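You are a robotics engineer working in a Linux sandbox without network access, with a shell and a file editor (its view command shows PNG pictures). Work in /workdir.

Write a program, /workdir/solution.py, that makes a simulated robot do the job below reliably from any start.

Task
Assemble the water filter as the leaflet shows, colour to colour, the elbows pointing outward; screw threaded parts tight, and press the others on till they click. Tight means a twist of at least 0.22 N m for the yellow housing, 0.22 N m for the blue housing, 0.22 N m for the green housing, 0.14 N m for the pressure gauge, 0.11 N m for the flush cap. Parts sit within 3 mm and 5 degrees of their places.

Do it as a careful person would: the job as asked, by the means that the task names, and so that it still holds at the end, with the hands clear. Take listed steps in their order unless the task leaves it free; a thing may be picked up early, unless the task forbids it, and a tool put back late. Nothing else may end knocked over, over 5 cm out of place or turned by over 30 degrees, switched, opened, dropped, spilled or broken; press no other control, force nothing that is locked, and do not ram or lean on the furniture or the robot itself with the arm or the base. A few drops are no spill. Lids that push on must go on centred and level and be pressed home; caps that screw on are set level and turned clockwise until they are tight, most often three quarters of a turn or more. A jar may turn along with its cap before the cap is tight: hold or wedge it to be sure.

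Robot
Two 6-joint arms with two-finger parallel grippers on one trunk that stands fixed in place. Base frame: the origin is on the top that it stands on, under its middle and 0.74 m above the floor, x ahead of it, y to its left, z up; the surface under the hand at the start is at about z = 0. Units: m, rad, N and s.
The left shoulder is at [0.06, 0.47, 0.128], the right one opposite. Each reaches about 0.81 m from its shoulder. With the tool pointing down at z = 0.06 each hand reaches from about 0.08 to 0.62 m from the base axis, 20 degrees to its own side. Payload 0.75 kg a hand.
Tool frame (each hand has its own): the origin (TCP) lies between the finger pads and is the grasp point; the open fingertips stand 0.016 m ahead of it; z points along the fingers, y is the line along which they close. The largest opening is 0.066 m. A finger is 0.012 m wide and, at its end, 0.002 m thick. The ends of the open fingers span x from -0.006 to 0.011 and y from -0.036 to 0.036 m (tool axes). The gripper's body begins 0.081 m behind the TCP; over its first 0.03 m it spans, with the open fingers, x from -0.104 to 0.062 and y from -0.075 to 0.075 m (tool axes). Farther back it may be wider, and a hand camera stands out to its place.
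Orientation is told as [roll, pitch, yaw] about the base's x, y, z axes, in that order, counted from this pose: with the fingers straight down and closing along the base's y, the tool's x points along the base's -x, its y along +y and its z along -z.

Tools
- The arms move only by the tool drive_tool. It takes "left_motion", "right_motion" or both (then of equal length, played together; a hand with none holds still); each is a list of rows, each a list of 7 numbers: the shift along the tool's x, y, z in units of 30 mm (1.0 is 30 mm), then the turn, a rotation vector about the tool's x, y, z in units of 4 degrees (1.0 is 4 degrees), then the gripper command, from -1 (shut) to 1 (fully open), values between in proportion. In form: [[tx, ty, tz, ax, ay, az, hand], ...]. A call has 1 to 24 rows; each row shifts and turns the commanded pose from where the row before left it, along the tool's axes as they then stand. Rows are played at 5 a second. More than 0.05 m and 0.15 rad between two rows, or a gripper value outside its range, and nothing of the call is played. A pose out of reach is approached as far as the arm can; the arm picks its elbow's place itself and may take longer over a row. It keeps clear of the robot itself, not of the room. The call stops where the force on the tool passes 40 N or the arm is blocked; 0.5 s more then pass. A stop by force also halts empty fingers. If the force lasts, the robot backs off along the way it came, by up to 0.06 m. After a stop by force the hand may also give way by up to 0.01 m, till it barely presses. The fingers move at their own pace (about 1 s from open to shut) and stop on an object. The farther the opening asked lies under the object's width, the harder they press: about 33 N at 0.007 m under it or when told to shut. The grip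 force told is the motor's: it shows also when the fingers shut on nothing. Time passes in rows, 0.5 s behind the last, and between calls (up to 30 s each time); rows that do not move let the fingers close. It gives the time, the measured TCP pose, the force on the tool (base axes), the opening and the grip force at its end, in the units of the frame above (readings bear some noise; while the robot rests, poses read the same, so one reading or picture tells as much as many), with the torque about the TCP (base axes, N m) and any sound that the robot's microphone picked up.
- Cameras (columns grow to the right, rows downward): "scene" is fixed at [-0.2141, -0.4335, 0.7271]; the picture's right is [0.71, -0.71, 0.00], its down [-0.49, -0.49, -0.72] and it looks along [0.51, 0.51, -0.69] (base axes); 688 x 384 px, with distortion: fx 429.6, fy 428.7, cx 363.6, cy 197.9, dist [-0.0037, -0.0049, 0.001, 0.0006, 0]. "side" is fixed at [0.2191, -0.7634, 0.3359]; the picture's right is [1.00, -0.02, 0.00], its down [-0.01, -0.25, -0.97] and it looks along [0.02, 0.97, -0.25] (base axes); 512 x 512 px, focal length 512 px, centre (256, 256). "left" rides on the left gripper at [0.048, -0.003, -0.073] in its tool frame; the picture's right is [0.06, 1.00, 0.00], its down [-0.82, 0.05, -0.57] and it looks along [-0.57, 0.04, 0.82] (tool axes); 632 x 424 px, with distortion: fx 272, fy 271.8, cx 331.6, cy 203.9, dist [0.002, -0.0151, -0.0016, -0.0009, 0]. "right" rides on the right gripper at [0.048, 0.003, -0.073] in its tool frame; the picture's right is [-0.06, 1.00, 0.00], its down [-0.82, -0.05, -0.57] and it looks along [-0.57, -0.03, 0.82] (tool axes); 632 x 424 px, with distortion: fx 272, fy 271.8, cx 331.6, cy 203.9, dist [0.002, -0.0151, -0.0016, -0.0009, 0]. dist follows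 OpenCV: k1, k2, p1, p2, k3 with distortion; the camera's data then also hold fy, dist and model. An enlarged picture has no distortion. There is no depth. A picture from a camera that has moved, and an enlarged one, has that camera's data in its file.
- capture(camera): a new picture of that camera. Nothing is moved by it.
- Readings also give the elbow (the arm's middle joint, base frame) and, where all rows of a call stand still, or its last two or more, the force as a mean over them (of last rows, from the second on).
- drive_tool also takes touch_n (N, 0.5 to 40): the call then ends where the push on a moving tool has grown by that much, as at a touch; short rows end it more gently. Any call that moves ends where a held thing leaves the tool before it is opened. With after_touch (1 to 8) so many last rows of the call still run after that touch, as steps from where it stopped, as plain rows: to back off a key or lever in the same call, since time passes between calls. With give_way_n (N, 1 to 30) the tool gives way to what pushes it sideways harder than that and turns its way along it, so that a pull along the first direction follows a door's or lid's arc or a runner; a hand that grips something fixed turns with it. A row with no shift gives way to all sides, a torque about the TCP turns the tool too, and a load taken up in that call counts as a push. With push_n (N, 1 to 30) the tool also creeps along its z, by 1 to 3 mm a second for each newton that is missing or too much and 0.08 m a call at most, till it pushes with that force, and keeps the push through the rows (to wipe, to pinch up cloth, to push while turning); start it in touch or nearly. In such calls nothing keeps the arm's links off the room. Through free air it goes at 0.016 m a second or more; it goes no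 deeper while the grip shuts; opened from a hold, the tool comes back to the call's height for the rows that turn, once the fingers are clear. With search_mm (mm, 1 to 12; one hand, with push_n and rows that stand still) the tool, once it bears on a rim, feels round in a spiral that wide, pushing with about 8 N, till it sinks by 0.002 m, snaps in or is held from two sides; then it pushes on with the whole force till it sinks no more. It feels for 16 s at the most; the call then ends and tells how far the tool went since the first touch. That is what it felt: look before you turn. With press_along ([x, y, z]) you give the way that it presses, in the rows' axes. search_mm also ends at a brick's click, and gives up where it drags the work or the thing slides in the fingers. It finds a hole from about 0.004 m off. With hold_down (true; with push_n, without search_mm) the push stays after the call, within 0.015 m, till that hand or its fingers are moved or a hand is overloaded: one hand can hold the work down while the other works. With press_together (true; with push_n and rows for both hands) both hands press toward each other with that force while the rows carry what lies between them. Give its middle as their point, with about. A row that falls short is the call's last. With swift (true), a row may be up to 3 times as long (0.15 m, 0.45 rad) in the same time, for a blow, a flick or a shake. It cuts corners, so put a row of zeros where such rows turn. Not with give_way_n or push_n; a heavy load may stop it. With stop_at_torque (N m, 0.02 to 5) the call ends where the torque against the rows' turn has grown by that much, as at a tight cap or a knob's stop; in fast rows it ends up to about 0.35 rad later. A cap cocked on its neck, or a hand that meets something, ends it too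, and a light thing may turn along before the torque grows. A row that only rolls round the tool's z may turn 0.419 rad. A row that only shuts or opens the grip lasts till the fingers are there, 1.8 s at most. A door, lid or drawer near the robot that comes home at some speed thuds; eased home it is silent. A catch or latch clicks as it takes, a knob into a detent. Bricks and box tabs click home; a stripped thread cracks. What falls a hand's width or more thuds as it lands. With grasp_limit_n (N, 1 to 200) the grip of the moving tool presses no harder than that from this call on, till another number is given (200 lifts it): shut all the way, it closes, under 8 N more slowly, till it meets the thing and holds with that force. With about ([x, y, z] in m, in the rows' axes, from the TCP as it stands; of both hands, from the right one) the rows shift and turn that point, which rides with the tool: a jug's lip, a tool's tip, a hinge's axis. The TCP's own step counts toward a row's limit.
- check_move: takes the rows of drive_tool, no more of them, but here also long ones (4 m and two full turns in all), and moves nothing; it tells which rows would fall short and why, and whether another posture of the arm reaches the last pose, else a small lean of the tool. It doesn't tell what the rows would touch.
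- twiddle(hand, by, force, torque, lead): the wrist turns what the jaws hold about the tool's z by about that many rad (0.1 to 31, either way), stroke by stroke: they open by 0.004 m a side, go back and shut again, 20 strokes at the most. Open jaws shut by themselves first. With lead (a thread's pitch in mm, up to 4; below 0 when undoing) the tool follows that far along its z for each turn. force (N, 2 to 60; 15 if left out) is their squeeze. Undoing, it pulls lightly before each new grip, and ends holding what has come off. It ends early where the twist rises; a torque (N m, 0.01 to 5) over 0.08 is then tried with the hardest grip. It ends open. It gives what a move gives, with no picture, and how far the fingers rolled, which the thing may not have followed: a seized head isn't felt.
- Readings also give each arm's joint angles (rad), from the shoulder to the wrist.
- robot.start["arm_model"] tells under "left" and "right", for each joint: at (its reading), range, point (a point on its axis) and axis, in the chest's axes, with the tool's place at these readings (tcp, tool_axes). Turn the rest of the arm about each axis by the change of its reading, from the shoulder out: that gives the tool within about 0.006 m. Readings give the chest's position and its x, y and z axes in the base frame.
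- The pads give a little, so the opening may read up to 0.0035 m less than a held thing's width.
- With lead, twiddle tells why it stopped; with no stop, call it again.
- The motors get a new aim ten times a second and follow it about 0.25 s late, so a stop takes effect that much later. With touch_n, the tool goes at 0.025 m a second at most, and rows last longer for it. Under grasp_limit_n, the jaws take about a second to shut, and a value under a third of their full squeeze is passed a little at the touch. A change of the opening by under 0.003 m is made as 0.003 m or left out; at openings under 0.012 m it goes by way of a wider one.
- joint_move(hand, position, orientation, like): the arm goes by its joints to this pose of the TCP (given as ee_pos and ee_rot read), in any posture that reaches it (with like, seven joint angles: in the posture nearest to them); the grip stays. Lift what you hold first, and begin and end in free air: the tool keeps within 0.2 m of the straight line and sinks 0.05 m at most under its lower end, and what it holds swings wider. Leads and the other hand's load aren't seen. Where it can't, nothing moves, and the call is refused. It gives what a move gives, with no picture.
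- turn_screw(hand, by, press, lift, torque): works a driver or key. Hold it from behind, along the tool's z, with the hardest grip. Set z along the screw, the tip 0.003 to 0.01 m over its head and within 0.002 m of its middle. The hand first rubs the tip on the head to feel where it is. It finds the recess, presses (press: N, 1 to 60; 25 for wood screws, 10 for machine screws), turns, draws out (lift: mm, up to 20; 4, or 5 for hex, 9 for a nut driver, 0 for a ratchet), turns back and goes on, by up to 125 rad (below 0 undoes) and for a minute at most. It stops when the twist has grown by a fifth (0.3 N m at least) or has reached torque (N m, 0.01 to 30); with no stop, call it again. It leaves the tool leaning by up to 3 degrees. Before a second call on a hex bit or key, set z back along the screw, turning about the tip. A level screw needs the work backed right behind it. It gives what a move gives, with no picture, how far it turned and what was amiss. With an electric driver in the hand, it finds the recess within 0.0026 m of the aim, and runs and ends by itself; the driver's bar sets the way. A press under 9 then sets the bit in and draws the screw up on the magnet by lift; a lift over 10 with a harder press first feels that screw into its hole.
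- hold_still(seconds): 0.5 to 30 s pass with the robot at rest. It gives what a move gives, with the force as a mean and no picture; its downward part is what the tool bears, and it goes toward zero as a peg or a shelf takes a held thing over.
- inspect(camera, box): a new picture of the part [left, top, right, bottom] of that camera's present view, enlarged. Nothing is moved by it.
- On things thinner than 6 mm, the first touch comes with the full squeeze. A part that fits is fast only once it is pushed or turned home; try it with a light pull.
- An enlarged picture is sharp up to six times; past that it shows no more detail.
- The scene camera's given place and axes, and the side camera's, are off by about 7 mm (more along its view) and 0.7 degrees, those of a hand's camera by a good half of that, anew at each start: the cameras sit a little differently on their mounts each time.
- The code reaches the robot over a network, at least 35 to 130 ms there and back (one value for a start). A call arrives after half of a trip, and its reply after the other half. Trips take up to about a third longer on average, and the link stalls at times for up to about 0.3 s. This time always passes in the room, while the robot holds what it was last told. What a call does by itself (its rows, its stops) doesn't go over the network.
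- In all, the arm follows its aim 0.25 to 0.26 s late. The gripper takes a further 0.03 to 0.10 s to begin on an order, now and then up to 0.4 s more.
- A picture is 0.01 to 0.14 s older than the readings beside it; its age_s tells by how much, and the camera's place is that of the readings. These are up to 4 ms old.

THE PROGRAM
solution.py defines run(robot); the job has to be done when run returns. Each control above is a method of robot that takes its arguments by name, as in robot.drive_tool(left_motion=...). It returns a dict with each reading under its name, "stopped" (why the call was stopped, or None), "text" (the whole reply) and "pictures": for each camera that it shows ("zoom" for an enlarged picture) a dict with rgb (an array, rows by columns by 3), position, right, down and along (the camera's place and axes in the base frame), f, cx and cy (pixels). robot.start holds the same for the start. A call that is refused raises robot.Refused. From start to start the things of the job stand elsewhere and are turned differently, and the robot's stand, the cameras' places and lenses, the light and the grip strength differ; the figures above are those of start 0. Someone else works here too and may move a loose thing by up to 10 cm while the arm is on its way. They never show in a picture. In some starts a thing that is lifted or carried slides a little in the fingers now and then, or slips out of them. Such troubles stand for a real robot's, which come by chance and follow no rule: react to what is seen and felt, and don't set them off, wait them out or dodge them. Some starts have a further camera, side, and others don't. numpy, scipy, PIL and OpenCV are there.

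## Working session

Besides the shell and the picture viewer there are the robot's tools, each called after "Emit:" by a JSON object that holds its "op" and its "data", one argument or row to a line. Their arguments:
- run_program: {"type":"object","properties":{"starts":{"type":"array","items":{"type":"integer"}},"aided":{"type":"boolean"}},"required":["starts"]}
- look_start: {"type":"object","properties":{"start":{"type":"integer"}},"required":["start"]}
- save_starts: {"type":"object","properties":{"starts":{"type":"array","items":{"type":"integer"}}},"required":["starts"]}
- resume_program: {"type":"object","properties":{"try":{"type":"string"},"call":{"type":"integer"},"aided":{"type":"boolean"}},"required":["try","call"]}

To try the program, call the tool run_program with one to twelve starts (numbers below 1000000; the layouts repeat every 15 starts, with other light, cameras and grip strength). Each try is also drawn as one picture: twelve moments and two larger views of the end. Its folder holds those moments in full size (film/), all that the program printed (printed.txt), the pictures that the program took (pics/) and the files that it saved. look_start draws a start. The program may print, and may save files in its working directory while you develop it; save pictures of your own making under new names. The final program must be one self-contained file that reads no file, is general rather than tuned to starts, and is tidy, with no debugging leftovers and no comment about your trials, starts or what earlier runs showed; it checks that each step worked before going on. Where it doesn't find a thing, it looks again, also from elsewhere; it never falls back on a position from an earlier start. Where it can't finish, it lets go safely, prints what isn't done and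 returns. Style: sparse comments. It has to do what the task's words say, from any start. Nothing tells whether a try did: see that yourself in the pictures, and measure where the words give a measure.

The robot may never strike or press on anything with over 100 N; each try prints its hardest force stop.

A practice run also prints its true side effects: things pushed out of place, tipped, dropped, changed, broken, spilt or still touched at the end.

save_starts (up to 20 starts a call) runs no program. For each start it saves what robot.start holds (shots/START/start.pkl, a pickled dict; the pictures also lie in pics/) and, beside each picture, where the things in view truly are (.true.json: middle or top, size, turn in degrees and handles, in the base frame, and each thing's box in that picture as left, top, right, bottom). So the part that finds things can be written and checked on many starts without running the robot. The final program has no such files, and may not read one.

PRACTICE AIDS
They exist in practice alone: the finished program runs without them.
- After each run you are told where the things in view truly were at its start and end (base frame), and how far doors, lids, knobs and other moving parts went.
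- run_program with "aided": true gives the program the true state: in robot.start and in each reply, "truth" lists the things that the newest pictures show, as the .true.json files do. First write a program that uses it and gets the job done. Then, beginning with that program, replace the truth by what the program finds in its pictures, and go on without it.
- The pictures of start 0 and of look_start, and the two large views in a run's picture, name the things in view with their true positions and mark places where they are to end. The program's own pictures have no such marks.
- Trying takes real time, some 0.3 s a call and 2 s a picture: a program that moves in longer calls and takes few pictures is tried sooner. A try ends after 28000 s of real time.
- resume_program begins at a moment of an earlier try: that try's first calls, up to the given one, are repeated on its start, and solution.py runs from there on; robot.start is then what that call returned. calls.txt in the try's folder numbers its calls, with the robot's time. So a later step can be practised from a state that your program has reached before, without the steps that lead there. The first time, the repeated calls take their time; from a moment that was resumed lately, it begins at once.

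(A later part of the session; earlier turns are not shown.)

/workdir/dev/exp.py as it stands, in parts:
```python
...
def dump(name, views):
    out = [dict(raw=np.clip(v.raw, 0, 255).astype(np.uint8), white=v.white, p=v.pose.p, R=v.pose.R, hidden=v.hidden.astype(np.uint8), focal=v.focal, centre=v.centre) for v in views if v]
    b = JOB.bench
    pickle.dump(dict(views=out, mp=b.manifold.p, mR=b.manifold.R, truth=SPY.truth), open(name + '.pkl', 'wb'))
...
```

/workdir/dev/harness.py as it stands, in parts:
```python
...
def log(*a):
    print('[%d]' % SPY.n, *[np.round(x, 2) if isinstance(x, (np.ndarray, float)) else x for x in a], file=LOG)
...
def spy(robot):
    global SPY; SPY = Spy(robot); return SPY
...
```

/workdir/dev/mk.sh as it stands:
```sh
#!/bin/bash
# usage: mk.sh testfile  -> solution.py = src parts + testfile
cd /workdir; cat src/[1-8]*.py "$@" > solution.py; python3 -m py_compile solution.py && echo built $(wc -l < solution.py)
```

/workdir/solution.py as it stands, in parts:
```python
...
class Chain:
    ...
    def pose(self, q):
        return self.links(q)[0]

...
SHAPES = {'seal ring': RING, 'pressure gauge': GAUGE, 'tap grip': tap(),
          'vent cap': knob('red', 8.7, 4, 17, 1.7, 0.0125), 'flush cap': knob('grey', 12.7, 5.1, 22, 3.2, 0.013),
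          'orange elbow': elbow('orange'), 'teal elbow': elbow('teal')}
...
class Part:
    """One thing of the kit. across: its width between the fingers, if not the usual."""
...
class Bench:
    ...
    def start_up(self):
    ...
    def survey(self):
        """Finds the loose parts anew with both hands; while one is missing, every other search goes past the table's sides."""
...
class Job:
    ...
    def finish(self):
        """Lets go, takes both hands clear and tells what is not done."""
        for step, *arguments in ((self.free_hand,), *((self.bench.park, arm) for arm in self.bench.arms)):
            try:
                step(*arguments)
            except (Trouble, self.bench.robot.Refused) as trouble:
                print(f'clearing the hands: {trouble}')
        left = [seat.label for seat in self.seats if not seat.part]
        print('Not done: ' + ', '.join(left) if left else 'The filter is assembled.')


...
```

```bash
cd /workdir; for s in 134 137 142 147; do echo == $s; grep "STEP\|plan\|stroke\|turned\|tighten\|held\|END\|TROUBLE\|left the" runs/107_start$s/log.txt | sed 's/  */ /g' | cut -c1-170; done
```

```text
== 134
[86] STEP flush cap
[86] plan 2.84 2.0 left 0.3 0.0 [240.87 -21.61 35.86] 0.0
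[105] stroke 0.59 1.2
[107] turned True 0.0 [ 0.55 -0.43 3.84] []
[113] turned True 0.05 [ 0.51 -0.42 3.29] []
[120] turned True 0.01 [ 0.66 -0.52 2.94] []
[126] turned True 0.01 [ 0.08 -0.46 2.49] []
[133] turned True 0.03 [ 0.45 -0.47 2.04] []
[139] turned True 0.0 [ 0.47 -0.41 1.33] []
[146] turned True 0.02 [ 0.37 -0.64 1.06] []
[152] turned True 0.01 [ 0.09 -0.56 0.8 ] []
[158] turned True 0.06 [ 0.46 -0.26 0.41] []
[164] turned True 0.06 [ 0.05 -0.18 -0.2 ] []
[175] turned True 0.04 [ 0.15 -0.78 -0.63] []
[181] turned True 0.04 [-0.22 -0.53 -0.26] []
[189] turned True 0.02 [-0.03 -0.68 -0.53] []
[198] turned True 0.02 [-0.3 -0.6 -0.65] []
[206] turned True 0.04 [-0.06 -0.37 -0.58] []
[213] turned True 0.25 [-0.94 0.1 -0.48] []
[215] tighten 0.02 0.32 14.43 24.4 32.5 [0.16, -0.06, 0.32] [ 2. -10.7 2.7] []
[216] tighten 0.03 0.42 17.2 24.4 32.7 [0.23, -0.06, 0.42] [ 2.2 -8.5 2.7] []
[217] tighten 0.04 0.39 19.37 24.4 31.9 [0.2, -0.01, 0.39] [ 2.7 -11.1 2.9] []
[218] tighten 0.06 0.38 19.33 24.4 32.4 [0.18, -0.05, 0.38] [ 4.3 -10.7 2.4] []
[219] tighten 0.08 0.22 0.95 24.4 32.3 [0.24, 0.07, 0.22] [ 3.2 -9.8 2.1] []
[220] tighten 0.09 0.17 5.57 24.4 32.5 [-0.22, -0.09, 0.17] [-0.2 -2.9 2.9] []
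[221] tighten 0.1 0.17 2.83 24.4 32.5 [0.18, -0.03, 0.17] [ 2.3 -8.5 3.4] []
[222] tighten 0.12 0.22 9.15 24.4 31.9 [0.12, 0.03, 0.22] [ 2. -8.2 2.6] []
[223] tighten 0.14 0.24 12.21 24.4 32.0 [0.16, 0.02, 0.24] [ 1.5 -5.8 2.3] []
[224] tighten 0.15 0.2 5.87 24.4 33.1 [0.35, -0.12, 0.2] [ 3. -10.5 2. ] []
[232] turned False 0.06 [-2.04 -0.9 -1.04] []
[234] tighten 0.02 0.17 14.99 24.1 32.6 [0.14, 0.06, 0.17] [ 2.7 -9.7 1.7] []
[235] tighten 0.03 0.28 23.32 24.1 33.0 [0.19, 0.04, 0.28] [ 2.8 -10.2 3.7] []
[236] tighten 0.04 0.4 27.37 24.1 33.5 [0.38, 0.15, 0.4] [ 4.6 -16.3 0.5] []
[238] held 0.18 7.46
[242] END flush cap []
[242] STEP pressure gauge
[242] plan 1.72 2.0 left 0.15 0.0 [241.61 40.38 35.86] 0.0
[262] stroke 0.74 1.4
[264] turned True 0.01 [-0.69 0.07 3.63] [([0.239, 0.041, 0.056], -105.0, 0)]
[270] turned True 0.03 [-0.7 0.07 2.93] [([0.239, 0.041, 0.056], 176.0, 0)]
[278] turned True 0.02 [-0.52 0.16 2.36] [([0.239, 0.041, 0.056], 96.0, 0)]
[286] turned True 0.05 [-0.75 0.39 1.63] [([0.239, 0.041, 0.055], 18.0, 0)]
[292] turned True 0.01 [-0.69 0.04 0.81] [([0.239, 0.041, 0.055], -61.0, 0)]
[298] turned True -0.01 [-0.6 0.38 0.04] [([0.239, 0.041, 0.055], -139.0, 0)]
[309] turned True 0.03 [-0.3 0.74 -0.8 ] [([0.239, 0.041, 0.054], 141.0, 0)]
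[315] turned True 0.0 [-0.59 0.36 -0.95] [([0.239, 0.041, 0.054], 62.0, 0)]
[322] turned True 0.0 [-0.36 0.22 -0.89] [([0.239, 0.041, 0.054], -18.0, 0)]
[330] turned True 0.02 [-0.63 0.36 -0.66] [([0.239, 0.041, 0.053], -96.0, 0)]
[337] turned True 0.01 [-0.54 0.32 -0.51] [([0.239, 0.041, 0.053], -176.0, 0)]
[344] turned True 0.0 [-1.09 0.94 -0.95] [([0.239, 0.041, 0.053], 106.0, 0)]
[351] turned True 0.0 [-0.68 0.37 -0.85] [([0.239, 0.041, 0.052], 26.0, 0)]
[358] turned False -0.01 [-1.15 0.08 -1.31] [([0.239, 0.041, 0.052], -17.0, 0)]
[360] tighten 0.02 0.13 13.86 38.5 32.2 [0.24, 0.02, 0.13] [ 3.5 -8.6 2.5] [([0.239, 0.041, 0.052], -17.0, 0)]
[361] tighten 0.03 0.23 28.07 38.5 32.4 [0.29, -0.04, 0.23] [ 3.5 -8.4 3.2] [([0.239, 0.041, 0.052], -17.0, 0)]
[362] tighten 0.04 0.22 27.92 38.5 32.5 [0.34, -0.12, 0.22] [ 2.6 -8.3 3.7] [([0.239, 0.041, 0.052], -18.0, 0)]
[363] tighten 0.06 0.24 25.12 38.5 32.5 [0.4, -0.12, 0.24] [ 2.9 -8.5 3.6] [([0.239, 0.041, 0.052], -19.0, 0)]
[364] tighten 0.08 0.28 28.18 38.5 32.6 [0.43, -0.14, 0.28] [ 2.6 -8.7 3. ] [([0.239, 0.041, 0.052], -20.0, 0)]
[365] tighten 0.09 0.26 30.1 38.5 33.3 [0.4, -0.12, 0.26] [ 1.7 -8.1 3.3] [([0.239, 0.041, 0.052], -21.0, 0)]
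[366] tighten 0.1 0.28 27.81 38.5 32.0 [0.36, -0.15, 0.28] [ 3.5 -8.8 4.3] [([0.239, 0.041, 0.052], -22.0, 0)]
[367] tighten 0.12 0.25 28.97 38.5 33.0 [0.39, -0.14, 0.25] [ 2.9 -9.1 3.4] [([0.239, 0.041, 0.052], -22.0, 0)]
[368] tighten 0.14 0.29 27.02 38.5 32.5 [0.6, 0.05, 0.29] [ 3.7 -9.3 3.7] [([0.239, 0.041, 0.052], -23.0, 0)]
[369] tighten 0.15 0.27 27.19 38.5 31.9 [0.43, -0.11, 0.27] [ 3.4 -7. 3.6] [([0.239, 0.041, 0.052], -24.0, 0)]
[377] turned False 0.0 [-0.97 -0.79 -1.53] [([0.239, 0.041, 0.052], -24.0, 0)]
[379] tighten 0.02 0.16 15.0 38.5 32.3 [0.25, 0.05, 0.16] [ 1.8 -4.8 0.1] [([0.239, 0.041, 0.052], -24.0, 0)]
[380] tighten 0.03 0.21 30.0 38.5 32.6 [0.33, 0.08, 0.21] [ 2.1 -5.3 1.4] [([0.239, 0.041, 0.052], -24.0, 0)]
[381] tighten 0.04 0.28 27.7 38.5 32.3 [0.6, 0.26, 0.28] [ 2.8 -9.4 4.9] [([0.239, 0.041, 0.052], -25.0, 0)]
[382] tighten 0.06 0.34 35.7 38.5 32.3 [0.32, -0.02, 0.34] [ 0.7 -4.1 4.1] [([0.239, 0.041, 0.052], -26.0, 0)]
[383] tighten 0.08 0.52 48.33 38.5 32.4 [0.61, 0.1, 0.52] [ 1.6 -8.8 5.4] [([0.239, 0.041, 0.052], -26.0, 0)]
[385] held 0.46 47.31
[389] END pressure gauge [([0.239, 0.041, 0.052], -25.0, 0)]
== 137
[86] STEP flush cap
[106] plan 3.73 2.0 left 0.45 0.0 [237.77 -22.35 35.91] 0.0
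[137] stroke 0.88 1.6
[139] turned True 0.06 [ 0.23 -0.95 2.75] []
[147] turned True 0.04 [-1.34 1.68 2.48] []
[155] turned True 0.11 [-5.71 -0.47 2.13] []
[162] turned True 0.1 [-5.99 -0.09 1.98] []
[170] turned True 0.06 [-5.83 -0.29 1.22] []
[178] turned True 0.1 [-5.54 -1.41 -0.03] []
[184] turned True 0.18 [-4.7 -1.21 -0.72] []
[190] turned True 0.17 [-4.76 -1.09 -0.15] []
[197] turned True 0.09 [-4.53 -1.13 -0.3 ] []
[205] turned True 0.25 [-4.39 -1.45 -0.79] []
[207] tighten 0.02 0.26 2.61 23.8 33.4 [0.77, 0.02, 0.26] [ 1.5 -9.8 3.1] []
[208] tighten 0.03 0.25 3.78 23.8 32.5 [0.63, -0.02, 0.25] [ 0.8 -8.3 2. ] []
[209] tighten 0.04 0.23 4.8 23.8 33.0 [0.66, -0.03, 0.23] [ 1.1 -8.5 2.6] []
[210] tighten 0.06 0.22 6.82 23.8 32.7 [0.6, -0.05, 0.22] [ 2. -10.3 1.7] []
[211] tighten 0.08 0.25 8.42 23.8 32.8 [0.67, 0.01, 0.25] [ 1.1 -9.3 2.1] []
[212] tighten 0.09 0.17 7.17 23.8 33.5 [0.66, -0.03, 0.17] [ 2.4 -10.5 2.3] []
[213] tighten 0.1 0.23 16.45 23.8 33.1 [0.43, 0.09, 0.23] [ 0.9 -9.6 1.9] []
[214] tighten 0.12 0.21 6.06 23.8 32.8 [0.57, 0.0, 0.21] [ 2. -10.1 2.1] []
[215] tighten 0.14 0.18 5.07 23.8 33.3 [0.53, -0.05, 0.18] [ 1.4 -8.7 2. ] []
[216] tighten 0.15 0.23 16.09 23.8 33.2 [0.48, 0.15, 0.23] [ 2.5 -12.3 0.7] []
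[227] turned False -0.09 [-5.42 -0.35 -0.34] []
[229] tighten 0.02 0.16 6.82 24.0 32.9 [0.26, -0.08, 0.16] [-1.7 -0.9 6.5] []
[230] tighten 0.03 0.15 9.8 24.0 32.6 [0.2, -0.05, 0.15] [-1.9 0.1 7.1] []
[231] tighten 0.04 0.19 4.89 24.0 33.0 [0.66, 0.48, 0.19] [-0.1 -4.4 5.9] []
[232] tighten 0.06 0.24 9.09 24.0 32.8 [0.54, 0.01, 0.24] [-1.1 -4.7 5.1] []
[233] tighten 0.08 0.11 10.93 24.0 32.9 [0.29, 0.36, 0.11] [-0.8 -3.2 4. ] []
[234] tighten 0.09 0.2 4.13 24.0 32.6 [0.59, -0.05, 0.2] [-0.3 -2.8 6. ] []
[235] tighten 0.1 0.12 10.97 24.0 33.2 [0.3, 0.12, 0.12] [-0.6 -1.4 1.4] []
[236] tighten 0.12 0.17 6.97 24.0 32.3 [0.47, -0.05, 0.17] [-2.8 -1.8 6.1] []
[237] tighten 0.14 0.16 7.97 24.0 32.7 [0.43, -0.06, 0.16] [-2.8 -1.5 6. ] []
[238] tighten 0.15 0.17 1.18 24.0 32.7 [0.57, -0.02, 0.17] [-0.6 -2.9 6.4] []
[249] turned True 0.25 [-5.42 -0.55 -0.24] []
[251] tighten 0.02 0.21 3.15 23.8 33.3 [0.2, -0.16, 0.21] [-1.2 -1.3 1.7] []
[252] tighten 0.03 0.17 5.43 24.1 33.1 [0.22, 0.15, 0.17] [-2.2 -3.5 3.1] []
[253] tighten 0.04 0.23 3.97 23.8 32.4 [0.29, 0.02, 0.23] [-1.3 -6. 2.8] []
[254] tighten 0.06 0.15 7.97 23.8 32.7 [-0.2, -0.15, 0.15] [-2.1 1.4 1.6] []
[255] tighten 0.08 0.23 14.24 23.9 32.6 [0.24, 0.07, 0.23] [-1.7 -2.6 3.1] []
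[256] tighten 0.09 0.1 -0.89 24.1 33.5 [0.27, 0.08, 0.1] [-0.4 -4.8 1.8] []
[257] tighten 0.1 0.34 11.29 24.1 33.1 [0.36, 0.17, 0.34] [ 0.2 -5.4 2.6] []
[258] tighten 0.12 0.15 3.34 24.2 33.0 [0.25, 0.25, 0.15] [-0.5 -4.9 1.4] []
[259] tighten 0.14 0.29 9.34 24.2 32.8 [0.17, -0.08, 0.29] [-1.5 0. 1.3] []
[260] tighten 0.15 0.32 8.36 24.2 32.7 [0.33, 0.0, 0.32] [-0.4 -2.7 3.2] []
[270] turned False -0.02 [-2.03 -1.66 -0.19] []
[272] tighten 0.02 0.15 13.0 24.1 33.2 [-0.02, 0.05, 0.15] [ 0.8 -10.7 2.8] []
[273] tighten 0.03 0.35 18.56 24.1 32.9 [0.15, 0.07, 0.35] [ 0.1 -3.8 -0.5] []
[274] tighten 0.04 0.18 26.35 24.0 33.5 [-0.52, -0.19, 0.18] [ 2.3 -12.9 1.3] []
[275] tighten 0.06 0.58 32.32 24.0 32.3 [0.36, 0.19, 0.58] [ 0.7 -15.9 3.6] []
[277] held 0.26 18.24
[292] END flush cap []
[292] STEP pressure gauge
[292] plan 1.72 2.0 left 0.15 0.0 [238.1 39.65 35.91] 0.0
[309] stroke 0.73 1.4
[311] turned True 0.04 [-0.16 0.74 3.72] [([0.238, 0.042, 0.056], -44.0, 0)]
[317] turned True 0.03 [-0.7 0.9 3.09] [([0.238, 0.042, 0.056], -121.0, 0)]
[324] turned True 0.06 [-0.44 1.32 2.77] [([0.238, 0.042, 0.056], 159.0, 0)]
[331] turned True 0.03 [-0.33 1.43 1.73] [([0.238, 0.042, 0.055], 80.0, 0)]
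[338] turned True 0.04 [-0.26 0.79 0.8 ] [([0.238, 0.042, 0.055], -1.0, 0)]
[344] turned True 0.03 [-0.29 1.12 0.27] [([0.238, 0.042, 0.055], -81.0, 0)]
[350] turned True -0.02 [-0.6 1.04 -0.15] [([0.238, 0.042, 0.054], -162.0, 0)]
[356] turned True 0.04 [-0.44 0.77 -0.43] [([0.238, 0.042, 0.054], 119.0, 0)]
[363] turned True 0.02 [-0.18 0.89 -0.23] [([0.238, 0.042, 0.054], 41.0, 0)]
[370] turned True 0.02 [-0.21 0.88 -0.24] [([0.238, 0.042, 0.053], -38.0, 0)]
[376] turned True 0.06 [-0.43 1.04 -0.14] [([0.238, 0.042, 0.053], -118.0, 0)]
[382] turned True -0.01 [-0.37 0.87 -0.22] [([0.238, 0.042, 0.053], 163.0, 0)]
[388] turned True 0.04 [-0.87 0.94 -0.12] [([0.238, 0.042, 0.052], 85.0, 0)]
[395] turned False 0.14 [-7.29 5.87 -0.25] [([0.238, 0.042, 0.052], 43.0, 0)]
[397] tighten 0.02 0.17 15.0 37.1 33.4 [0.13, 0.09, 0.17] [-0.3 -2.6 5.3] [([0.238, 0.042, 0.052], 43.0, 0)]
[398] tighten 0.03 0.3 26.0 37.1 32.8 [0.24, 0.11, 0.3] [-0.6 -3.5 6. ] [([0.238, 0.042, 0.052], 42.0, 0)]
[399] tighten 0.04 0.27 24.03 37.1 32.8 [0.28, 0.12, 0.27] [ 0.2 -5.4 5.8] [([0.238, 0.042, 0.052], 41.0, 0)]
[400] tighten 0.06 0.31 23.04 37.1 32.7 [0.33, 0.05, 0.31] [ 0.7 -4.5 5.2] [([0.238, 0.042, 0.052], 40.0, 0)]
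[401] tighten 0.08 0.27 20.92 37.1 32.4 [0.01, -0.07, 0.27] [-2. -0.3 7.7] [([0.238, 0.042, 0.052], 40.0, 0)]
[402] tighten 0.09 0.26 24.79 37.1 32.9 [-0.14, -0.17, 0.26] [-1.3 -0.3 5.5] [([0.238, 0.042, 0.052], 39.0, 0)]
[403] tighten 0.1 0.23 23.79 37.1 32.6 [0.0, -0.09, 0.23] [-2.3 -0.6 6.4] [([0.238, 0.042, 0.052], 38.0, 0)]
[404] tighten 0.12 0.26 25.78 37.1 32.5 [-0.02, -0.09, 0.26] [-1.4 -0.2 6.1] [([0.238, 0.042, 0.052], 37.0, 0)]
[405] tighten 0.14 0.26 27.79 37.1 33.5 [-0.23, -0.12, 0.26] [-2.1 1.5 5.4] [([0.238, 0.042, 0.052], 37.0, 0)]
[406] tighten 0.15 0.45 35.78 37.1 32.5 [0.02, -0.3, 0.45] [-3.8 3.8 8. ] [([0.238, 0.042, 0.052], 36.0, 0)]
[408] held 0.25 28.54
[412] END pressure gauge [([0.238, 0.042, 0.052], 36.0, 0)]
== 142
[84] STEP flush cap
[92] plan 2.84 2.0 left 0.3 0.0 [238.65 -23.62 35.8 ] 0.0
[113] stroke 0.57 1.2
[115] turned True 0.09 [-0.21 0. 2.99] []
[121] turned True 0.07 [-0.65 0.36 2.6 ] []
[127] turned True 0.07 [-1.11 0.51 2.33] []
[135] turned True 0.06 [-0.5 0.5 1.94] []
[141] turned True 0.08 [-0.3 0.4 1.68] []
[148] turned True 0.05 [-0.6 0.4 1.37] []
[154] turned True 0.06 [-0.65 0.47 0.42] []
[161] turned True 0.12 [-0.51 0.4 0.1 ] []
[167] turned True 0.09 [-0.7 0.17 -0.33] []
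[174] turned True 0.05 [-0.61 0.38 -0.51] []
[180] turned True 0.04 [-0.56 0.64 -0.19] []
[186] turned True 0.05 [-0.31 0.51 -0.2 ] []
[192] turned True 0.06 [-0.42 0.22 -0.32] []
[201] turned True 0.04 [-0.46 0.2 -0.77] []
[207] turned True 0.09 [-0.53 0.37 -0.66] []
[213] turned True 0.26 [-1.06 0.72 -0.38] []
[215] tighten 0.02 0.3 10.59 25.0 32.4 [0.18, 0.01, 0.3] [ 2. -9.9 -0.6] []
[216] tighten 0.03 0.19 14.01 25.0 32.1 [0.08, 0.09, 0.19] [ 2.1 -10.3 2.2] []
[217] tighten 0.04 0.25 2.22 25.0 31.7 [0.31, -0.03, 0.25] [ 2.8 -12.6 -0.4] []
[218] tighten 0.06 0.16 0.53 25.0 31.9 [-0.05, -0.22, 0.16] [ 1.5 -5.8 -1.4] []
[219] tighten 0.08 0.17 9.36 25.0 32.3 [0.06, 0.05, 0.17] [ 2.5 -12.4 -0.3] []
[220] tighten 0.09 0.21 11.38 25.0 31.9 [0.12, 0.0, 0.21] [ 2.2 -11.7 0.6] []
[221] tighten 0.1 0.22 11.59 25.0 32.1 [0.14, 0.05, 0.22] [ 2.4 -11.1 0.9] []
[222] tighten 0.12 0.2 11.05 25.0 31.6 [0.18, -0.01, 0.2] [ 5. -14.3 -0.6] []
[223] tighten 0.14 0.25 9.54 25.0 31.6 [0.31, -0.07, 0.25] [ 3.2 -12.4 -0.4] []
[224] tighten 0.15 0.27 10.49 25.0 31.8 [0.24, -0.1, 0.27] [ 3. -11.6 -0.9] []
[231] turned False 0.13 [-0.92 -0.47 -0.12] []
[233] tighten 0.02 0.16 13.27 23.8 32.9 [0.21, -0.05, 0.16] [ 0.8 -4.1 1.3] []
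[234] tighten 0.03 0.38 25.6 23.8 33.4 [0.36, 0.1, 0.38] [ 0.8 -10.2 5.8] []
[236] held 0.18 16.5
[240] END flush cap []
[240] STEP pressure gauge
[260] plan 1.81 2.0 left 0.15 0.0 [237.93 38.37 35.8 ] 0.0
[285] stroke 0.71 1.4
[287] turned True 0.05 [-0.11 0.53 3.38] [([0.24, 0.04, 0.056], -111.0, 0)]
[294] turned True 0.06 [-0.29 0.79 2.79] [([0.24, 0.04, 0.056], 171.0, 0)]
[301] turned True 0.07 [-0.49 0.66 2.09] [([0.24, 0.04, 0.056], 90.0, 0)]
[307] turned True 0.13 [-0.4 1. 1.62] [([0.24, 0.04, 0.055], 11.0, 0)]
[313] turned True 0.03 [-0.29 0.74 0.92] [([0.24, 0.04, 0.055], -70.0, 0)]
[322] turned True 0.05 [-0.25 0.71 0.4 ] [([0.24, 0.04, 0.055], -149.0, 0)]
[328] turned True 0.02 [-0.24 0.76 -0.38] [([0.24, 0.04, 0.054], 130.0, 0)]
[334] turned True -0.01 [-0.4 0.74 -0.56] [([0.24, 0.04, 0.054], 50.0, 0)]
[340] turned True 0.05 [-0.69 1.27 -0.45] [([0.24, 0.04, 0.054], -29.0, 0)]
[346] turned True 0.03 [-0.58 0.67 -0.79] [([0.24, 0.04, 0.053], -109.0, 0)]
[352] turned True 0.07 [-0.1 0.88 -0.77] [([0.24, 0.04, 0.053], 172.0, 0)]
[358] turned True 0.08 [-0.34 0.58 -0.71] [([0.24, 0.04, 0.053], 91.0, 0)]
[366] turned True 0.09 [-0.37 0.84 -0.85] [([0.24, 0.04, 0.052], 13.0, 0)]
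[373] turned False -0.02 [-6.38 5.23 -0.61] [([0.24, 0.04, 0.052], -30.0, 0)]
[375] tighten 0.02 0.1 13.67 37.8 32.7 [0.12, -0.26, 0.1] [-0.6 -0.7 1.9] [([0.24, 0.04, 0.052], -30.0, 0)]
[376] tighten 0.03 0.25 28.67 37.8 33.1 [-0.07, -0.24, 0.25] [-0.1 2.3 1.1] [([0.24, 0.04, 0.052], -30.0, 0)]
[377] tighten 0.04 0.38 43.67 37.8 33.1 [0.11, -0.42, 0.38] [-1.2 0.7 1.8] [([0.24, 0.04, 0.052], -30.0, 0)]
[379] held 0.37 39.67
[383] END pressure gauge [([0.24, 0.04, 0.052], -30.0, 0)]
== 147
[83] STEP flush cap
[83] plan 2.87 2.0 left 0.3 0.0 [244.87 -21.67 37.75] 0.0
[107] stroke 0.58 1.2
[109] turned True 0.04 [1.12 0.72 3.48] []
[115] turned True 0.04 [0.22 1.5 2.88] []
[121] turned True 0.06 [0.94 0.88 2.27] []
[127] turned True 0.06 [1.15 1. 1.68] []
[135] turned True 0.05 [0.9 0.53 1.22] []
[142] turned True 0.02 [0.82 1.03 0.74] []
[148] turned True 0.05 [0.89 0.97 0.14] []
[154] turned True 0.04 [ 1.02 0.84 -0.4 ] []
[163] turned True 0.03 [ 1.17 1.05 -0.66] []
[170] turned True 0.04 [ 0.93 1.2 -0.58] []
[176] turned True 0.03 [ 0.72 0.98 -0.53] []
[182] turned True 0.03 [ 0.86 0.93 -0.69] []
[193] turned True 0.03 [ 0.75 0.8 -0.51] []
[199] turned True 0.08 [ 0.81 0.65 -0.47] []
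[205] turned True 0.05 [ 1.26 0.66 -0.54] []
[212] turned True 0.25 [ 0.29 1.35 -0.49] []
[214] tighten 0.02 0.28 0.53 24.4 31.9 [0.38, -0.05, 0.28] [ 3.8 -13.5 1.3] []
[215] tighten 0.03 0.12 7.15 24.4 31.1 [-0.12, -0.17, 0.12] [ 2.2 -4. -1.5] []
[216] tighten 0.04 0.21 7.23 24.4 31.8 [0.12, -0.12, 0.21] [ 5.8 -13.5 0.3] []
[217] tighten 0.06 0.11 -0.11 24.4 32.1 [-0.21, -0.2, 0.11] [ 4.2 -8.9 -2.5] []
[218] tighten 0.08 0.21 6.32 24.4 31.8 [0.19, -0.09, 0.21] [ 4.3 -9.9 -1.6] []
[219] tighten 0.09 0.21 5.79 24.4 32.3 [0.16, -0.08, 0.21] [ 3.4 -12.3 0.1] []
[220] tighten 0.1 0.18 -0.09 24.4 32.2 [0.27, -0.15, 0.18] [ 3.7 -13.7 -0.3] []
[221] tighten 0.12 0.19 9.68 24.4 31.9 [-0.09, -0.1, 0.19] [ 3.8 -12.1 -1.5] []
[222] tighten 0.14 0.24 10.16 24.4 31.3 [-0.02, -0.13, 0.24] [ 3.5 -9.1 -2.8] []
[223] tighten 0.15 0.34 20.49 24.4 31.7 [0.18, -0.08, 0.34] [ 5.2 -15.3 -1.5] []
[232] turned False 0.16 [ 5.19 0.81 -0.4 ] []
[234] tighten 0.02 0.42 7.95 24.0 32.1 [0.38, 0.04, 0.42] [ 0.1 -4.7 1.8] []
[235] tighten 0.03 0.29 8.23 24.0 32.3 [0.4, 0.05, 0.29] [ 1.2 -5.4 2.4] []
[236] tighten 0.04 0.41 8.79 24.0 32.3 [0.4, 0.06, 0.41] [-0.5 -7. 4.5] []
[237] tighten 0.06 0.39 7.99 24.0 32.7 [0.52, -0.04, 0.39] [ 0.8 -9.2 3.4] []
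[238] tighten 0.08 0.27 10.14 24.0 32.9 [0.03, 0.11, 0.27] [ 1.1 -8.1 -0.8] []
[239] tighten 0.09 0.16 5.29 24.0 33.1 [0.03, -0.03, 0.16] [ 0.2 -0.8 0.1] []
[240] tighten 0.1 0.31 12.03 24.0 32.8 [0.35, 0.04, 0.31] [ 0.9 -8. 3.2] []
[241] tighten 0.12 0.28 7.69 24.0 33.0 [0.2, 0.15, 0.28] [ 1.1 -7.8 4.2] []
[242] tighten 0.14 0.24 6.68 24.0 32.1 [0.19, -0.05, 0.24] [ 1.2 -6. 2.5] []
[243] tighten 0.15 0.28 -1.38 24.0 31.8 [0.29, 0.03, 0.28] [ 1. -7.3 4.6] []
[251] turned False 0.12 [ 0.11 -0.03 -0.07] []
[253] tighten 0.02 0.27 15.51 24.8 32.3 [0.36, 0.07, 0.27] [-0.1 -6.2 -1.2] []
[254] tighten 0.03 0.43 27.59 24.8 32.1 [0.29, 0.18, 0.43] [ 1.5 -13.4 3.1] []
[256] held 0.39 25.64
[269] END flush cap []
[269] STEP pressure gauge
[269] plan 1.72 2.0 left 0.15 0.0 [244.3 40.32 37.75] 0.0
[287] stroke 0.73 1.4
[289] turned True 0.04 [0.7 1.07 3.51] [([0.238, 0.042, 0.056], -74.0, 0)]
[295] turned True 0.07 [0.68 1.01 2.55] [([0.238, 0.042, 0.056], -154.0, 0)]
[301] turned True 0.02 [0.81 0.94 1.91] [([0.238, 0.042, 0.056], 128.0, 0)]
[309] turned True 0.04 [0.73 1.15 1.27] [([0.238, 0.042, 0.055], 48.0, 0)]
[315] turned True 0.03 [0.82 1.36 0.73] [([0.238, 0.042, 0.055], -31.0, 0)]
[321] turned True 0.01 [0.79 0.85 0.18] [([0.238, 0.042, 0.055], -111.0, 0)]
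[327] turned True 0.02 [ 0.44 1.17 -0.3 ] [([0.238, 0.042, 0.054], 170.0, 0)]
[333] turned True 0.02 [ 0.39 1.25 -0.53] [([0.238, 0.042, 0.054], 89.0, 0)]
[339] turned True 0.03 [ 0.83 1.21 -0.49] [([0.238, 0.042, 0.054], 10.0, 0)]
[346] turned True 0.03 [ 0.4 1.13 -0.86] [([0.238, 0.042, 0.053], -71.0, 0)]
[352] turned True 0.04 [ 0.43 1.39 -0.42] [([0.238, 0.042, 0.053], -151.0, 0)]
[359] turned True 0.03 [ 0.61 0.83 -0.79] [([0.238, 0.042, 0.053], 130.0, 0)]
[365] turned True 0.04 [ 0.51 1.08 -0.55] [([0.238, 0.042, 0.052], 50.0, 0)]
[372] turned False 0.02 [-0.38 0.52 -0.17] [([0.238, 0.042, 0.052], 12.0, 0)]
[374] tighten 0.02 0.06 15.0 38.4 32.4 [0.22, 0.02, 0.06] [ 0.7 -3. -0.4] [([0.238, 0.042, 0.052], 12.0, 0)]
[375] tighten 0.03 0.24 28.0 38.4 32.5 [0.32, 0.01, 0.24] [ 1.8 -4.8 2. ] [([0.238, 0.042, 0.052], 12.0, 0)]
[376] tighten 0.04 0.28 38.04 38.4 33.3 [0.28, -0.01, 0.28] [ 1.3 -5.7 4.1] [([0.238, 0.042, 0.052], 12.0, 0)]
[377] tighten 0.06 0.3 39.25 38.4 33.0 [0.3, 0.0, 0.3] [ 1.9 -5. 4. ] [([0.238, 0.042, 0.052], 11.0, 0)]
[378] tighten 0.08 0.28 40.36 38.4 32.4 [0.32, -0.04, 0.28] [ 0.9 -5. 4.8] [([0.238, 0.042, 0.052], 10.0, 0)]
[379] tighten 0.09 0.28 31.77 38.4 32.5 [0.39, -0.02, 0.28] [ 1.3 -6.1 4.7] [([0.238, 0.042, 0.052], 9.0, 0)]
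[380] tighten 0.1 0.29 38.09 38.4 32.3 [0.22, -0.06, 0.29] [ 1.2 -3.7 5.2] [([0.238, 0.042, 0.052], 9.0, 0)]
[381] tighten 0.12 0.32 44.08 38.4 32.1 [0.0, -0.14, 0.32] [ 0.3 -2.6 4.6] [([0.238, 0.042, 0.052], 8.0, 0)]
[382] tighten 0.14 0.3 39.1 38.4 32.6 [0.28, 0.01, 0.3] [ 1.3 -6.2 4.7] [([0.238, 0.042, 0.052], 7.0, 0)]
[383] tighten 0.15 0.31 40.43 38.4 32.2 [0.31, 0.0, 0.31] [ 0.4 -5.9 4.4] [([0.238, 0.042, 0.052], 6.0, 0)]
[391] turned False 0.04 [1.16 0.9 0.21] [([0.238, 0.042, 0.052], 5.0, 0)]
[393] tighten 0.02 0.15 15.0 38.4 31.7 [0.23, 0.06, 0.15] [ 2.3 -3.2 -1.5] [([0.238, 0.042, 0.052], 5.0, 0)]
[394] tighten 0.03 0.41 27.62 38.4 31.5 [0.6, 0.33, 0.41] [ 3.2 -11. 2.3] [([0.238, 0.042, 0.052], 5.0, 0)]
[396] held 0.35 25.64
[400] END pressure gauge [([0.238, 0.042, 0.052], 5.0, 0)]
```

```bash
cd /workdir; awk -F'[][]' '$2>=86 && $2<=180' runs/107_start137/log.txt | sed 's/  */ /g' | cut -c1-200; echo ...; awk -F'[][]' '$2>=276 && $2<=309' runs/107_start137/log.txt | sed 's/  */ /g' | cut -c1-200
```

```text
[86] manifold [-0.22 -0. -0. -0. -0. 0.9 ] 12 [-2.1 0.74 0.09 0. 0. 0. ]
[86] leaflet 0.45 [0.49 0.01 0. ] -0.09
[86] found seal ring 0.7 [426. 116. 27.]
[86] found seal ring 0.69 [422. -60. 27.]
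[86] found seal ring 0.65 [424. 28. 27.]
[86] found yellow cartridge 0.87 [396. 314. 0.]
[86] found blue cartridge 0.83 [486. 314. 0.]
[86] found green cartridge 0.89 [470. 258. 0.]
[86] found yellow housing 0.77 [ 448. -302. 0.]
[86] found blue housing 0.81 [ 404. -180. 0.]
[86] found green housing 0.84 [ 306. -198. 0.]
[86] found vent cap 0.76 [ 292. -310. 0.]
[86] found vent cap 0.74 [ 162. -188. 0.]
[86] found vent cap 0.72 [ 212. -156. 0.]
[86] found flush cap 0.89 [210. 438. 0.]
[86] found pressure gauge 0.92 [144. 248. 0.]
[86] found tap grip 0.81 [226. 238. 0.]
[86] found orange elbow 0.75 [394. 232. 0.]
[86] found teal elbow 0.83 [304. 314. 0.]
[86] saved
[86] STEP flush cap
[106] direct 3.73 [(2.82, 'left', 0.3), (2.82, 'right', 0.3), (2.82, 'left', 0.45), (2.82, 'right', 0.45)]
[106] plan 3.73 2.0 left 0.45 0.0 [237.77 -22.35 35.91] 0.0
[111] see [-1.4 -0.3 -0.71 0. -0. 0. ] 93 0.94
[112] lower [ 0.44 -0.67 -1.62] [ 2.46 13.2 -4.36 0.2 -1.55 4.09]
[113] see [-0.62 0.48 -0.67 0. -0. -0. ] 87 0.91
[114] lower [-0.13 -0.1 -0.54] [ 2.19 3.62 -0.31 -1. -0.62 2.6 ]
[114] at grip [-0.13 -0.1 -0.54]
[115] shut 24.7 [ 0.54 0. -0.11 0. -1.65 -0. ]
[117] in hand [0.07 0.34 0.14 0.81 2.65 0. ] 59 0.95 59 58
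[120] in hand [ 0. 0.03 0.27 1.1 2.28 -0. ] 55 0.92 55 55
[120] fix [-0.18 0.22 0.25 -1.49 -0.6 -0.55] 95 0.97
[122] in hand [-0.1 -0.04 0.09 0.69 1.76 0. ] 52 0.87 52 54
[122] fix [ 0.08 0.06 -0.05 -0.56 -0.66 -0.61] 92 0.96
[123] lower [1.46 0.36 2.95] [-1.68 -6.45 2.47 -3.06 -0.32 0.2 ]
[124] lower [-0.94 0.21 2.93] [ 1. -13.45 14.47 2.48 -6.81 2.26]
[125] lower [-0.62 0.33 2.36] [ 1.1 -5.39 2.41 -0.41 2.05 -2.53]
[126] lower [ 1.01 -0.15 1.17] [-0.95 2.61 -8.41 -2.89 5.13 -6.01]
[127] lower [ 0.05 0.87 -3.14] [ -0.55 -6.12 22.14 1.87 -15.16 5.94]
[128] lower [ 0.01 0.46 -0.26] [-2.65 -7.96 13.92 7.17 -9.39 -0.65]
[129] touch [ 0.5 -1.65 12.53] [ 2.8 -16.2 0.3] []
[130] probe [ 0.49 -1.81 11.11] [-3.1 11.82 11.48] []
[132] in hand [-0.05 0.05 0.11 0.82 1.43 0. ] 53 0.88 53 52
[132] fix [ 0.01 -0.23 -0.43 -0.05 -0.36 -1.13] 96 0.98
[133] lower [ 1.9 -2.45 4.09] [ -4.33 -0.76 -16.3 4.22 1.62 0.53]
[134] lower [-0.08 -1.91 4.22] [ -0.28 -0.38 -15.85 2.38 6.76 -2.28]
[135] lower [-0.07 -0.05 -0.54] [ 1.68 -0.84 4.31 -3.55 -3.4 1.18]
[136] touch [0.86 1.55 5.55] [ 3. -20.4 0.7] []
[137] probe [0.61 1.21 3.22] [ 1.53 -6.5 12.94] []
[137] stroke 0.88 1.6
[139] turned True 0.06 [ 0.23 -0.95 2.75] []
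[143] lower [-0.89 0.05 4.16] [ 1.63 -11.49 7.14 0.15 -1.2 -0.97]
[144] lower [ 0.82 -1.17 1.16] [-0.82 0.2 -5.37 -0.58 -1.31 -3.61]
[145] lower [-0.51 0.07 -0.24] [ 0.55 -7.11 13.37 1.88 -9.99 3.93]
[147] turned True 0.04 [-1.34 1.68 2.48] []
[151] lower [1.41 0.49 1.4 ] [-2.07 -3.41 1.99 -2.09 -0.53 -2.01]
[152] lower [-1.58 -0.21 2.61] [ 3.08 -2.55 -3.66 -0.55 6.49 3.08]
[153] lower [-1.12 0.3 0.1 ] [ 1.29 -4.46 7.76 2.15 -3.28 1.8 ]
[155] turned True 0.11 [-5.71 -0.47 2.13] []
[159] lower [-1.42 -0.54 2.25] [ 1.52 -1.61 -5.51 3.28 5.67 -0.5 ]
[160] lower [ 0.61 0.41 -1.83] [-0.59 -1.06 8.58 -1.35 -7.23 -0.14]
[162] turned True 0.1 [-5.99 -0.09 1.98] []
[166] lower [ 0.88 1.21 -0.69] [-2.34 -5.86 13.37 1.15 -7.39 -2.93]
[167] lower [-0.4 -1.2 0.03] [ 0.75 11.78 -22.29 0.28 13.54 -2.16]
[168] lower [-0.27 -0.82 -0.09] [ 1.47 2.53 -4.45 -1.72 0.48 -0.73]
[170] turned True 0.06 [-5.83 -0.29 1.22] []
[174] lower [ 2.64 -1.53 4.01] [-3.59 -3.41 -8.87 -2.07 -0.73 -7.1 ]
[175] lower [-0.9 -0.85 1.33] [ 1.39 -1.42 -2.82 1.7 0.72 4.52]
[176] lower [-0.81 -0.85 1.74] [ 0.98 -0.31 -6.29 2.11 3.66 1.62]
[178] turned True 0.1 [-5.54 -1.41 -0.03] []
...
[277] held 0.26 18.24
[281] seated [-1.15 1.36 -2.52 0. 0. 0. ] 31 0.31 []
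[283] seated [-1.5 -0.45 -3.29 0. -0. -0. ] 54 0.56 []
[286] seated [-0.33 1.81 -4.27 0. 0. 0. ] 54 0.56 []
[290] seated [-1.5 1.71 -0.62 -0. -0. 0. ] 70 0.73 []
[292] END flush cap []
[292] saved
[292] STEP pressure gauge
[292] direct 1.72 [(1.71, 'left', 0.15), (1.71, 'right', 0.15), (1.77, 'left', 0.3), (1.77, 'right', 0.3)]
[292] plan 1.72 2.0 left 0.15 0.0 [238.1 39.65 35.91] 0.0
[294] see [ 0.94 0.94 -0.19 -0. -0. 0. ] 75 0.5
[295] lower [-0.12 -4.08 3.96] [ 9.15 -8.28 -8.46 -3.88 2.82 15.28]
[296] lower [ 0.96 -0.18 0.97] [-6.31 -0.82 -3.69 4.89 5.36 -7.07]
[297] see [ 0.12 -0.4 -0.54 -0. -0. -0. ] 77 0.51
[297] at grip [ 1.08 -0.57 0.43]
[298] shut 38.5 [-1.83 0. -0.98 -0. -4.56 0. ]
[300] in hand [ 0.15 0.26 -0.33 -1.07 -1.57 -0. ] 51 0.54 51 52
[302] in hand [-0.42 0. 0.26 0.15 -7.78 -0. ] 76 0.8 76 79
[302] fix [ 2.6 -1.27 -0.27 -3.89 -1.28 10.15] 80 0.96
[304] in hand [-0.12 0.07 0.08 -1.63 -2.48 -0. ] 81 0.85 81 81
[304] fix [-0.18 0.06 0.4 0.87 -0.27 0.43] 67 1.0
[305] lower [ 0.39 -0.6 2.15] [-1.41 -4.48 -0.55 2.12 -1.02 -5.07]
[306] lower [-0.32 0.74 2.06] [ 1.08 -6.83 4.21 -1.95 0.19 0.66]
[307] lower [-0.3 0.33 -1.02] [ 1.15 2.35 -0.06 -1.57 1.22 -1.7 ]
[308] touch [0.1 1.09 9.44] [ 1.3 -1.8 3.3] [([0.238, 0.042, 0.062], 36.0, 1)]
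[309] probe [0.35 1.06 4.24] [ 0.71 -1.57 12.3 ] [([0.238, 0.042, 0.057], 36.0, 0)]
[309] stroke 0.73 1.4
```

```bash
cd /workdir/dev; cat > e22.py <<'E'
def run(robot):
    global JOB
    JOB = job = Job(spy(robot)); b = job.bench
    b.start_up(); b.survey()
    old = b.find_stray
    def only_outer(part, survey, table):
        if not os.path.exists('wide.pkl'): dump('wide', survey.views)
        places = [p for p in old(part, survey, table) if abs(p[1].p[1] - 0.029) > 0.566][:2]
        log('OUTER', part.name, len(places)); return places
    b.find_stray = only_outer
    extra = [Part(n) for n in SHAPES]; b.parts += extra; b.wide = True
    b.survey()
    for p in extra:
        if p.pose: log('FALSE', p.name, p.pose.p * 1000)
    job.finish()
E
./mk.sh dev/harness.py dev/exp.py dev/e22.py; sed -i "s/print('Not done: '/log('Not done: '/" ../solution.py
```

```text
built 2091
```

Emit:
{"op": "run_program", "data": {
  "starts": [136,138,141],
  "aided": true
}}

```text
start 136: the program ran to its end; ended at 342 s after 182 calls; force stops 0; side effects: none; picture: runs/109_start136/film.png
truly, at the start (base frame, m): seal ring middle [0.421, 0.106, 0.029], turned -91.0 degrees; seal ring middle [0.42, 0.018, 0.029], turned -91.0 degrees; seal ring middle [0.418, -0.07, 0.029], turned -91.0 degrees; yellow cartridge middle [0.438, 0.328, 0.05], turned -97.0 degrees; yellow housing middle [0.426, -0.273, 0.063], turned -107.0 degrees; vent cap middle [0.155, -0.08, 0.009], turned -75.0 degrees; blue cartridge middle [0.344, 0.391, 0.05], turned -95.0 degrees; blue housing middle [0.437, -0.164, 0.063], turned -84.0 degrees; vent cap middle [0.148, -0.19, 0.009], turned -118.0 degrees; green cartridge middle [0.448, 0.265, 0.05], turned -92.0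 degrees; green housing middle [0.318, -0.204, 0.063], turned -99.0 degrees; vent cap middle [0.189, -0.236, 0.009], turned -116.0 degrees; orange elbow middle [0.354, 0.271, 0.019], turned 154.0 degrees; teal elbow middle [0.318, 0.33, 0.019], turned -18.0 degrees; tap grip middle [0.153, 0.207, 0.015], turned -31.0 degrees; pressure gauge middle [0.202, 0.346, 0.016], turned -88.0 degrees
truly, at the end (base frame, m): seal ring middle [0.421, 0.106, 0.029], turned -91.0 degrees; seal ring middle [0.42, 0.018, 0.029], turned -91.0 degrees; seal ring middle [0.418, -0.07, 0.029], turned -91.0 degrees; yellow cartridge middle [0.438, 0.328, 0.05], turned -97.0 degrees; yellow housing middle [0.426, -0.273, 0.063], turned -107.0 degrees; vent cap middle [0.155, -0.08, 0.009], turned -75.0 degrees; blue cartridge middle [0.344, 0.391, 0.05], turned -95.0 degrees; blue housing middle [0.437, -0.164, 0.063], turned -84.0 degrees; vent cap middle [0.148, -0.19, 0.009], turned -118.0 degrees; green cartridge middle [0.448, 0.265, 0.05], turned -92.0 degrees; green housing middle [0.318, -0.204, 0.063], turned -99.0 degrees; vent cap middle [0.189, -0.236, 0.009], turned -116.0 degrees; orange elbow middle [0.354, 0.271, 0.019], turned 154.0 degrees; teal elbow middle [0.318, 0.33, 0.019], turned -18.0 degrees; tap grip middle [0.153, 0.207, 0.015], turned -31.0 degrees; pressure gauge middle [0.202, 0.346, 0.016], turned -88.0 degrees

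start 138: the program ran to its end; ended at 517 s after 234 calls; force stops 0; side effects: none; picture: runs/109_start138/film.png
truly, at the start (base frame, m): seal ring middle [0.407, 0.071, 0.029], turned -89.0 degrees; seal ring middle [0.409, -0.017, 0.029], turned -89.0 degrees; seal ring middle [0.41, -0.105, 0.029], turned -89.0 degrees; yellow cartridge middle [0.378, 0.265, 0.05], turned -91.0 degrees; yellow housing middle [0.448, -0.307, 0.063], turned -109.0 degrees; vent cap middle [0.196, -0.171, 0.009], turned -98.0 degrees; blue cartridge middle [0.511, 0.38, 0.05], turned -69.0 degrees; blue housing middle [0.409, -0.188, 0.063], turned -98.0 degrees; vent cap middle [0.153, -0.207, 0.009], turned -81.0 degrees; green cartridge middle [0.411, 0.198, 0.05], turned -87.0 degrees; green housing middle [0.309, -0.214, 0.063], turned -106.0 degrees; vent cap middle [0.15, -0.283, 0.009], turned -118.0 degrees; orange elbow middle [0.418, 0.143, 0.019], turned 178.0 degrees; teal elbow middle [0.313, 0.256, 0.019], turned -33.0 degrees; tap grip middle [0.227, 0.265, 0.015], turned 19.0 degrees; pressure gauge middle [0.158, 0.226, 0.016], turned -91.0 degrees
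truly, at the end (base frame, m): seal ring middle [0.407, 0.071, 0.029], turned -89.0 degrees; seal ring middle [0.409, -0.017, 0.029], turned -89.0 degrees; seal ring middle [0.41, -0.105, 0.029], turned -89.0 degrees; yellow cartridge middle [0.378, 0.265, 0.05], turned -91.0 degrees; yellow housing middle [0.448, -0.307, 0.063], turned -109.0 degrees; vent cap middle [0.196, -0.171, 0.009], turned -98.0 degrees; blue cartridge middle [0.511, 0.38, 0.05], turned -69.0 degrees; blue housing middle [0.409, -0.188, 0.063], turned -98.0 degrees; vent cap middle [0.153, -0.207, 0.009], turned -81.0 degrees; green cartridge middle [0.411, 0.198, 0.05], turned -87.0 degrees; green housing middle [0.309, -0.214, 0.063], turned -106.0 degrees; vent cap middle [0.15, -0.283, 0.009], turned -118.0 degrees; orange elbow middle [0.418, 0.143, 0.019], turned 178.0 degrees; teal elbow middle [0.313, 0.256, 0.019], turned -33.0 degrees; tap grip middle [0.227, 0.265, 0.015], turned 19.0 degrees; pressure gauge middle [0.158, 0.226, 0.016], turned -91.0 degrees

start 141: the program ran to its end; ended at 365 s after 187 calls; force stops 0; side effects: none; picture: runs/109_start141/film.png
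truly, at the start (base frame, m): seal ring middle [0.422, 0.154, 0.029], turned -77.0 degrees; seal ring middle [0.442, 0.068, 0.029], turned -77.0 degrees; seal ring middle [0.461, -0.018, 0.029], turned -77.0 degrees; yellow cartridge middle [0.403, 0.361, 0.05], turned -109.0 degrees; yellow housing middle [0.545, -0.158, 0.063], turned -74.0 degrees; vent cap middle [0.154, -0.083, 0.009], turned -65.0 degrees; blue cartridge middle [0.264, 0.342, 0.05], turned -124.0 degrees; blue housing middle [0.454, -0.214, 0.063], turned -113.0 degrees; vent cap middle [0.368, -0.246, 0.009], turned -98.0 degrees; green cartridge middle [0.484, 0.233, 0.05], turned -83.0 degrees; green housing middle [0.337, -0.183, 0.063], turned -62.0 degrees; vent cap middle [0.24, -0.167, 0.009], turned -70.0 degrees; orange elbow middle [0.307, 0.28, 0.019], turned -157.0 degrees; teal elbow middle [0.413, 0.257, 0.019], turned 25.0 degrees; tap grip middle [0.16, 0.16, 0.015], turned 11.0 degrees; pressure gauge middle [0.131, 0.238, 0.016], turned -120.0 degrees
truly, at the end (base frame, m): seal ring middle [0.422, 0.154, 0.029], turned -77.0 degrees; seal ring middle [0.442, 0.068, 0.029], turned -77.0 degrees; seal ring middle [0.461, -0.018, 0.029], turned -77.0 degrees; yellow cartridge middle [0.403, 0.361, 0.05], turned -109.0 degrees; yellow housing middle [0.545, -0.158, 0.063], turned -74.0 degrees; vent cap middle [0.154, -0.083, 0.009], turned -65.0 degrees; blue cartridge middle [0.264, 0.342, 0.05], turned -124.0 degrees; blue housing middle [0.454, -0.214, 0.063], turned -113.0 degrees; vent cap middle [0.368, -0.246, 0.009], turned -98.0 degrees; green cartridge middle [0.484, 0.233, 0.05], turned -83.0 degrees; green housing middle [0.337, -0.183, 0.063], turned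 -62.0 degrees; vent cap middle [0.24, -0.167, 0.009], turned -70.0 degrees; orange elbow middle [0.307, 0.28, 0.019], turned -157.0 degrees; teal elbow middle [0.413, 0.257, 0.019], turned 25.0 degrees; tap grip middle [0.16, 0.16, 0.015], turned 11.0 degrees; pressure gauge middle [0.131, 0.238, 0.016], turned -120.0 degrees
```

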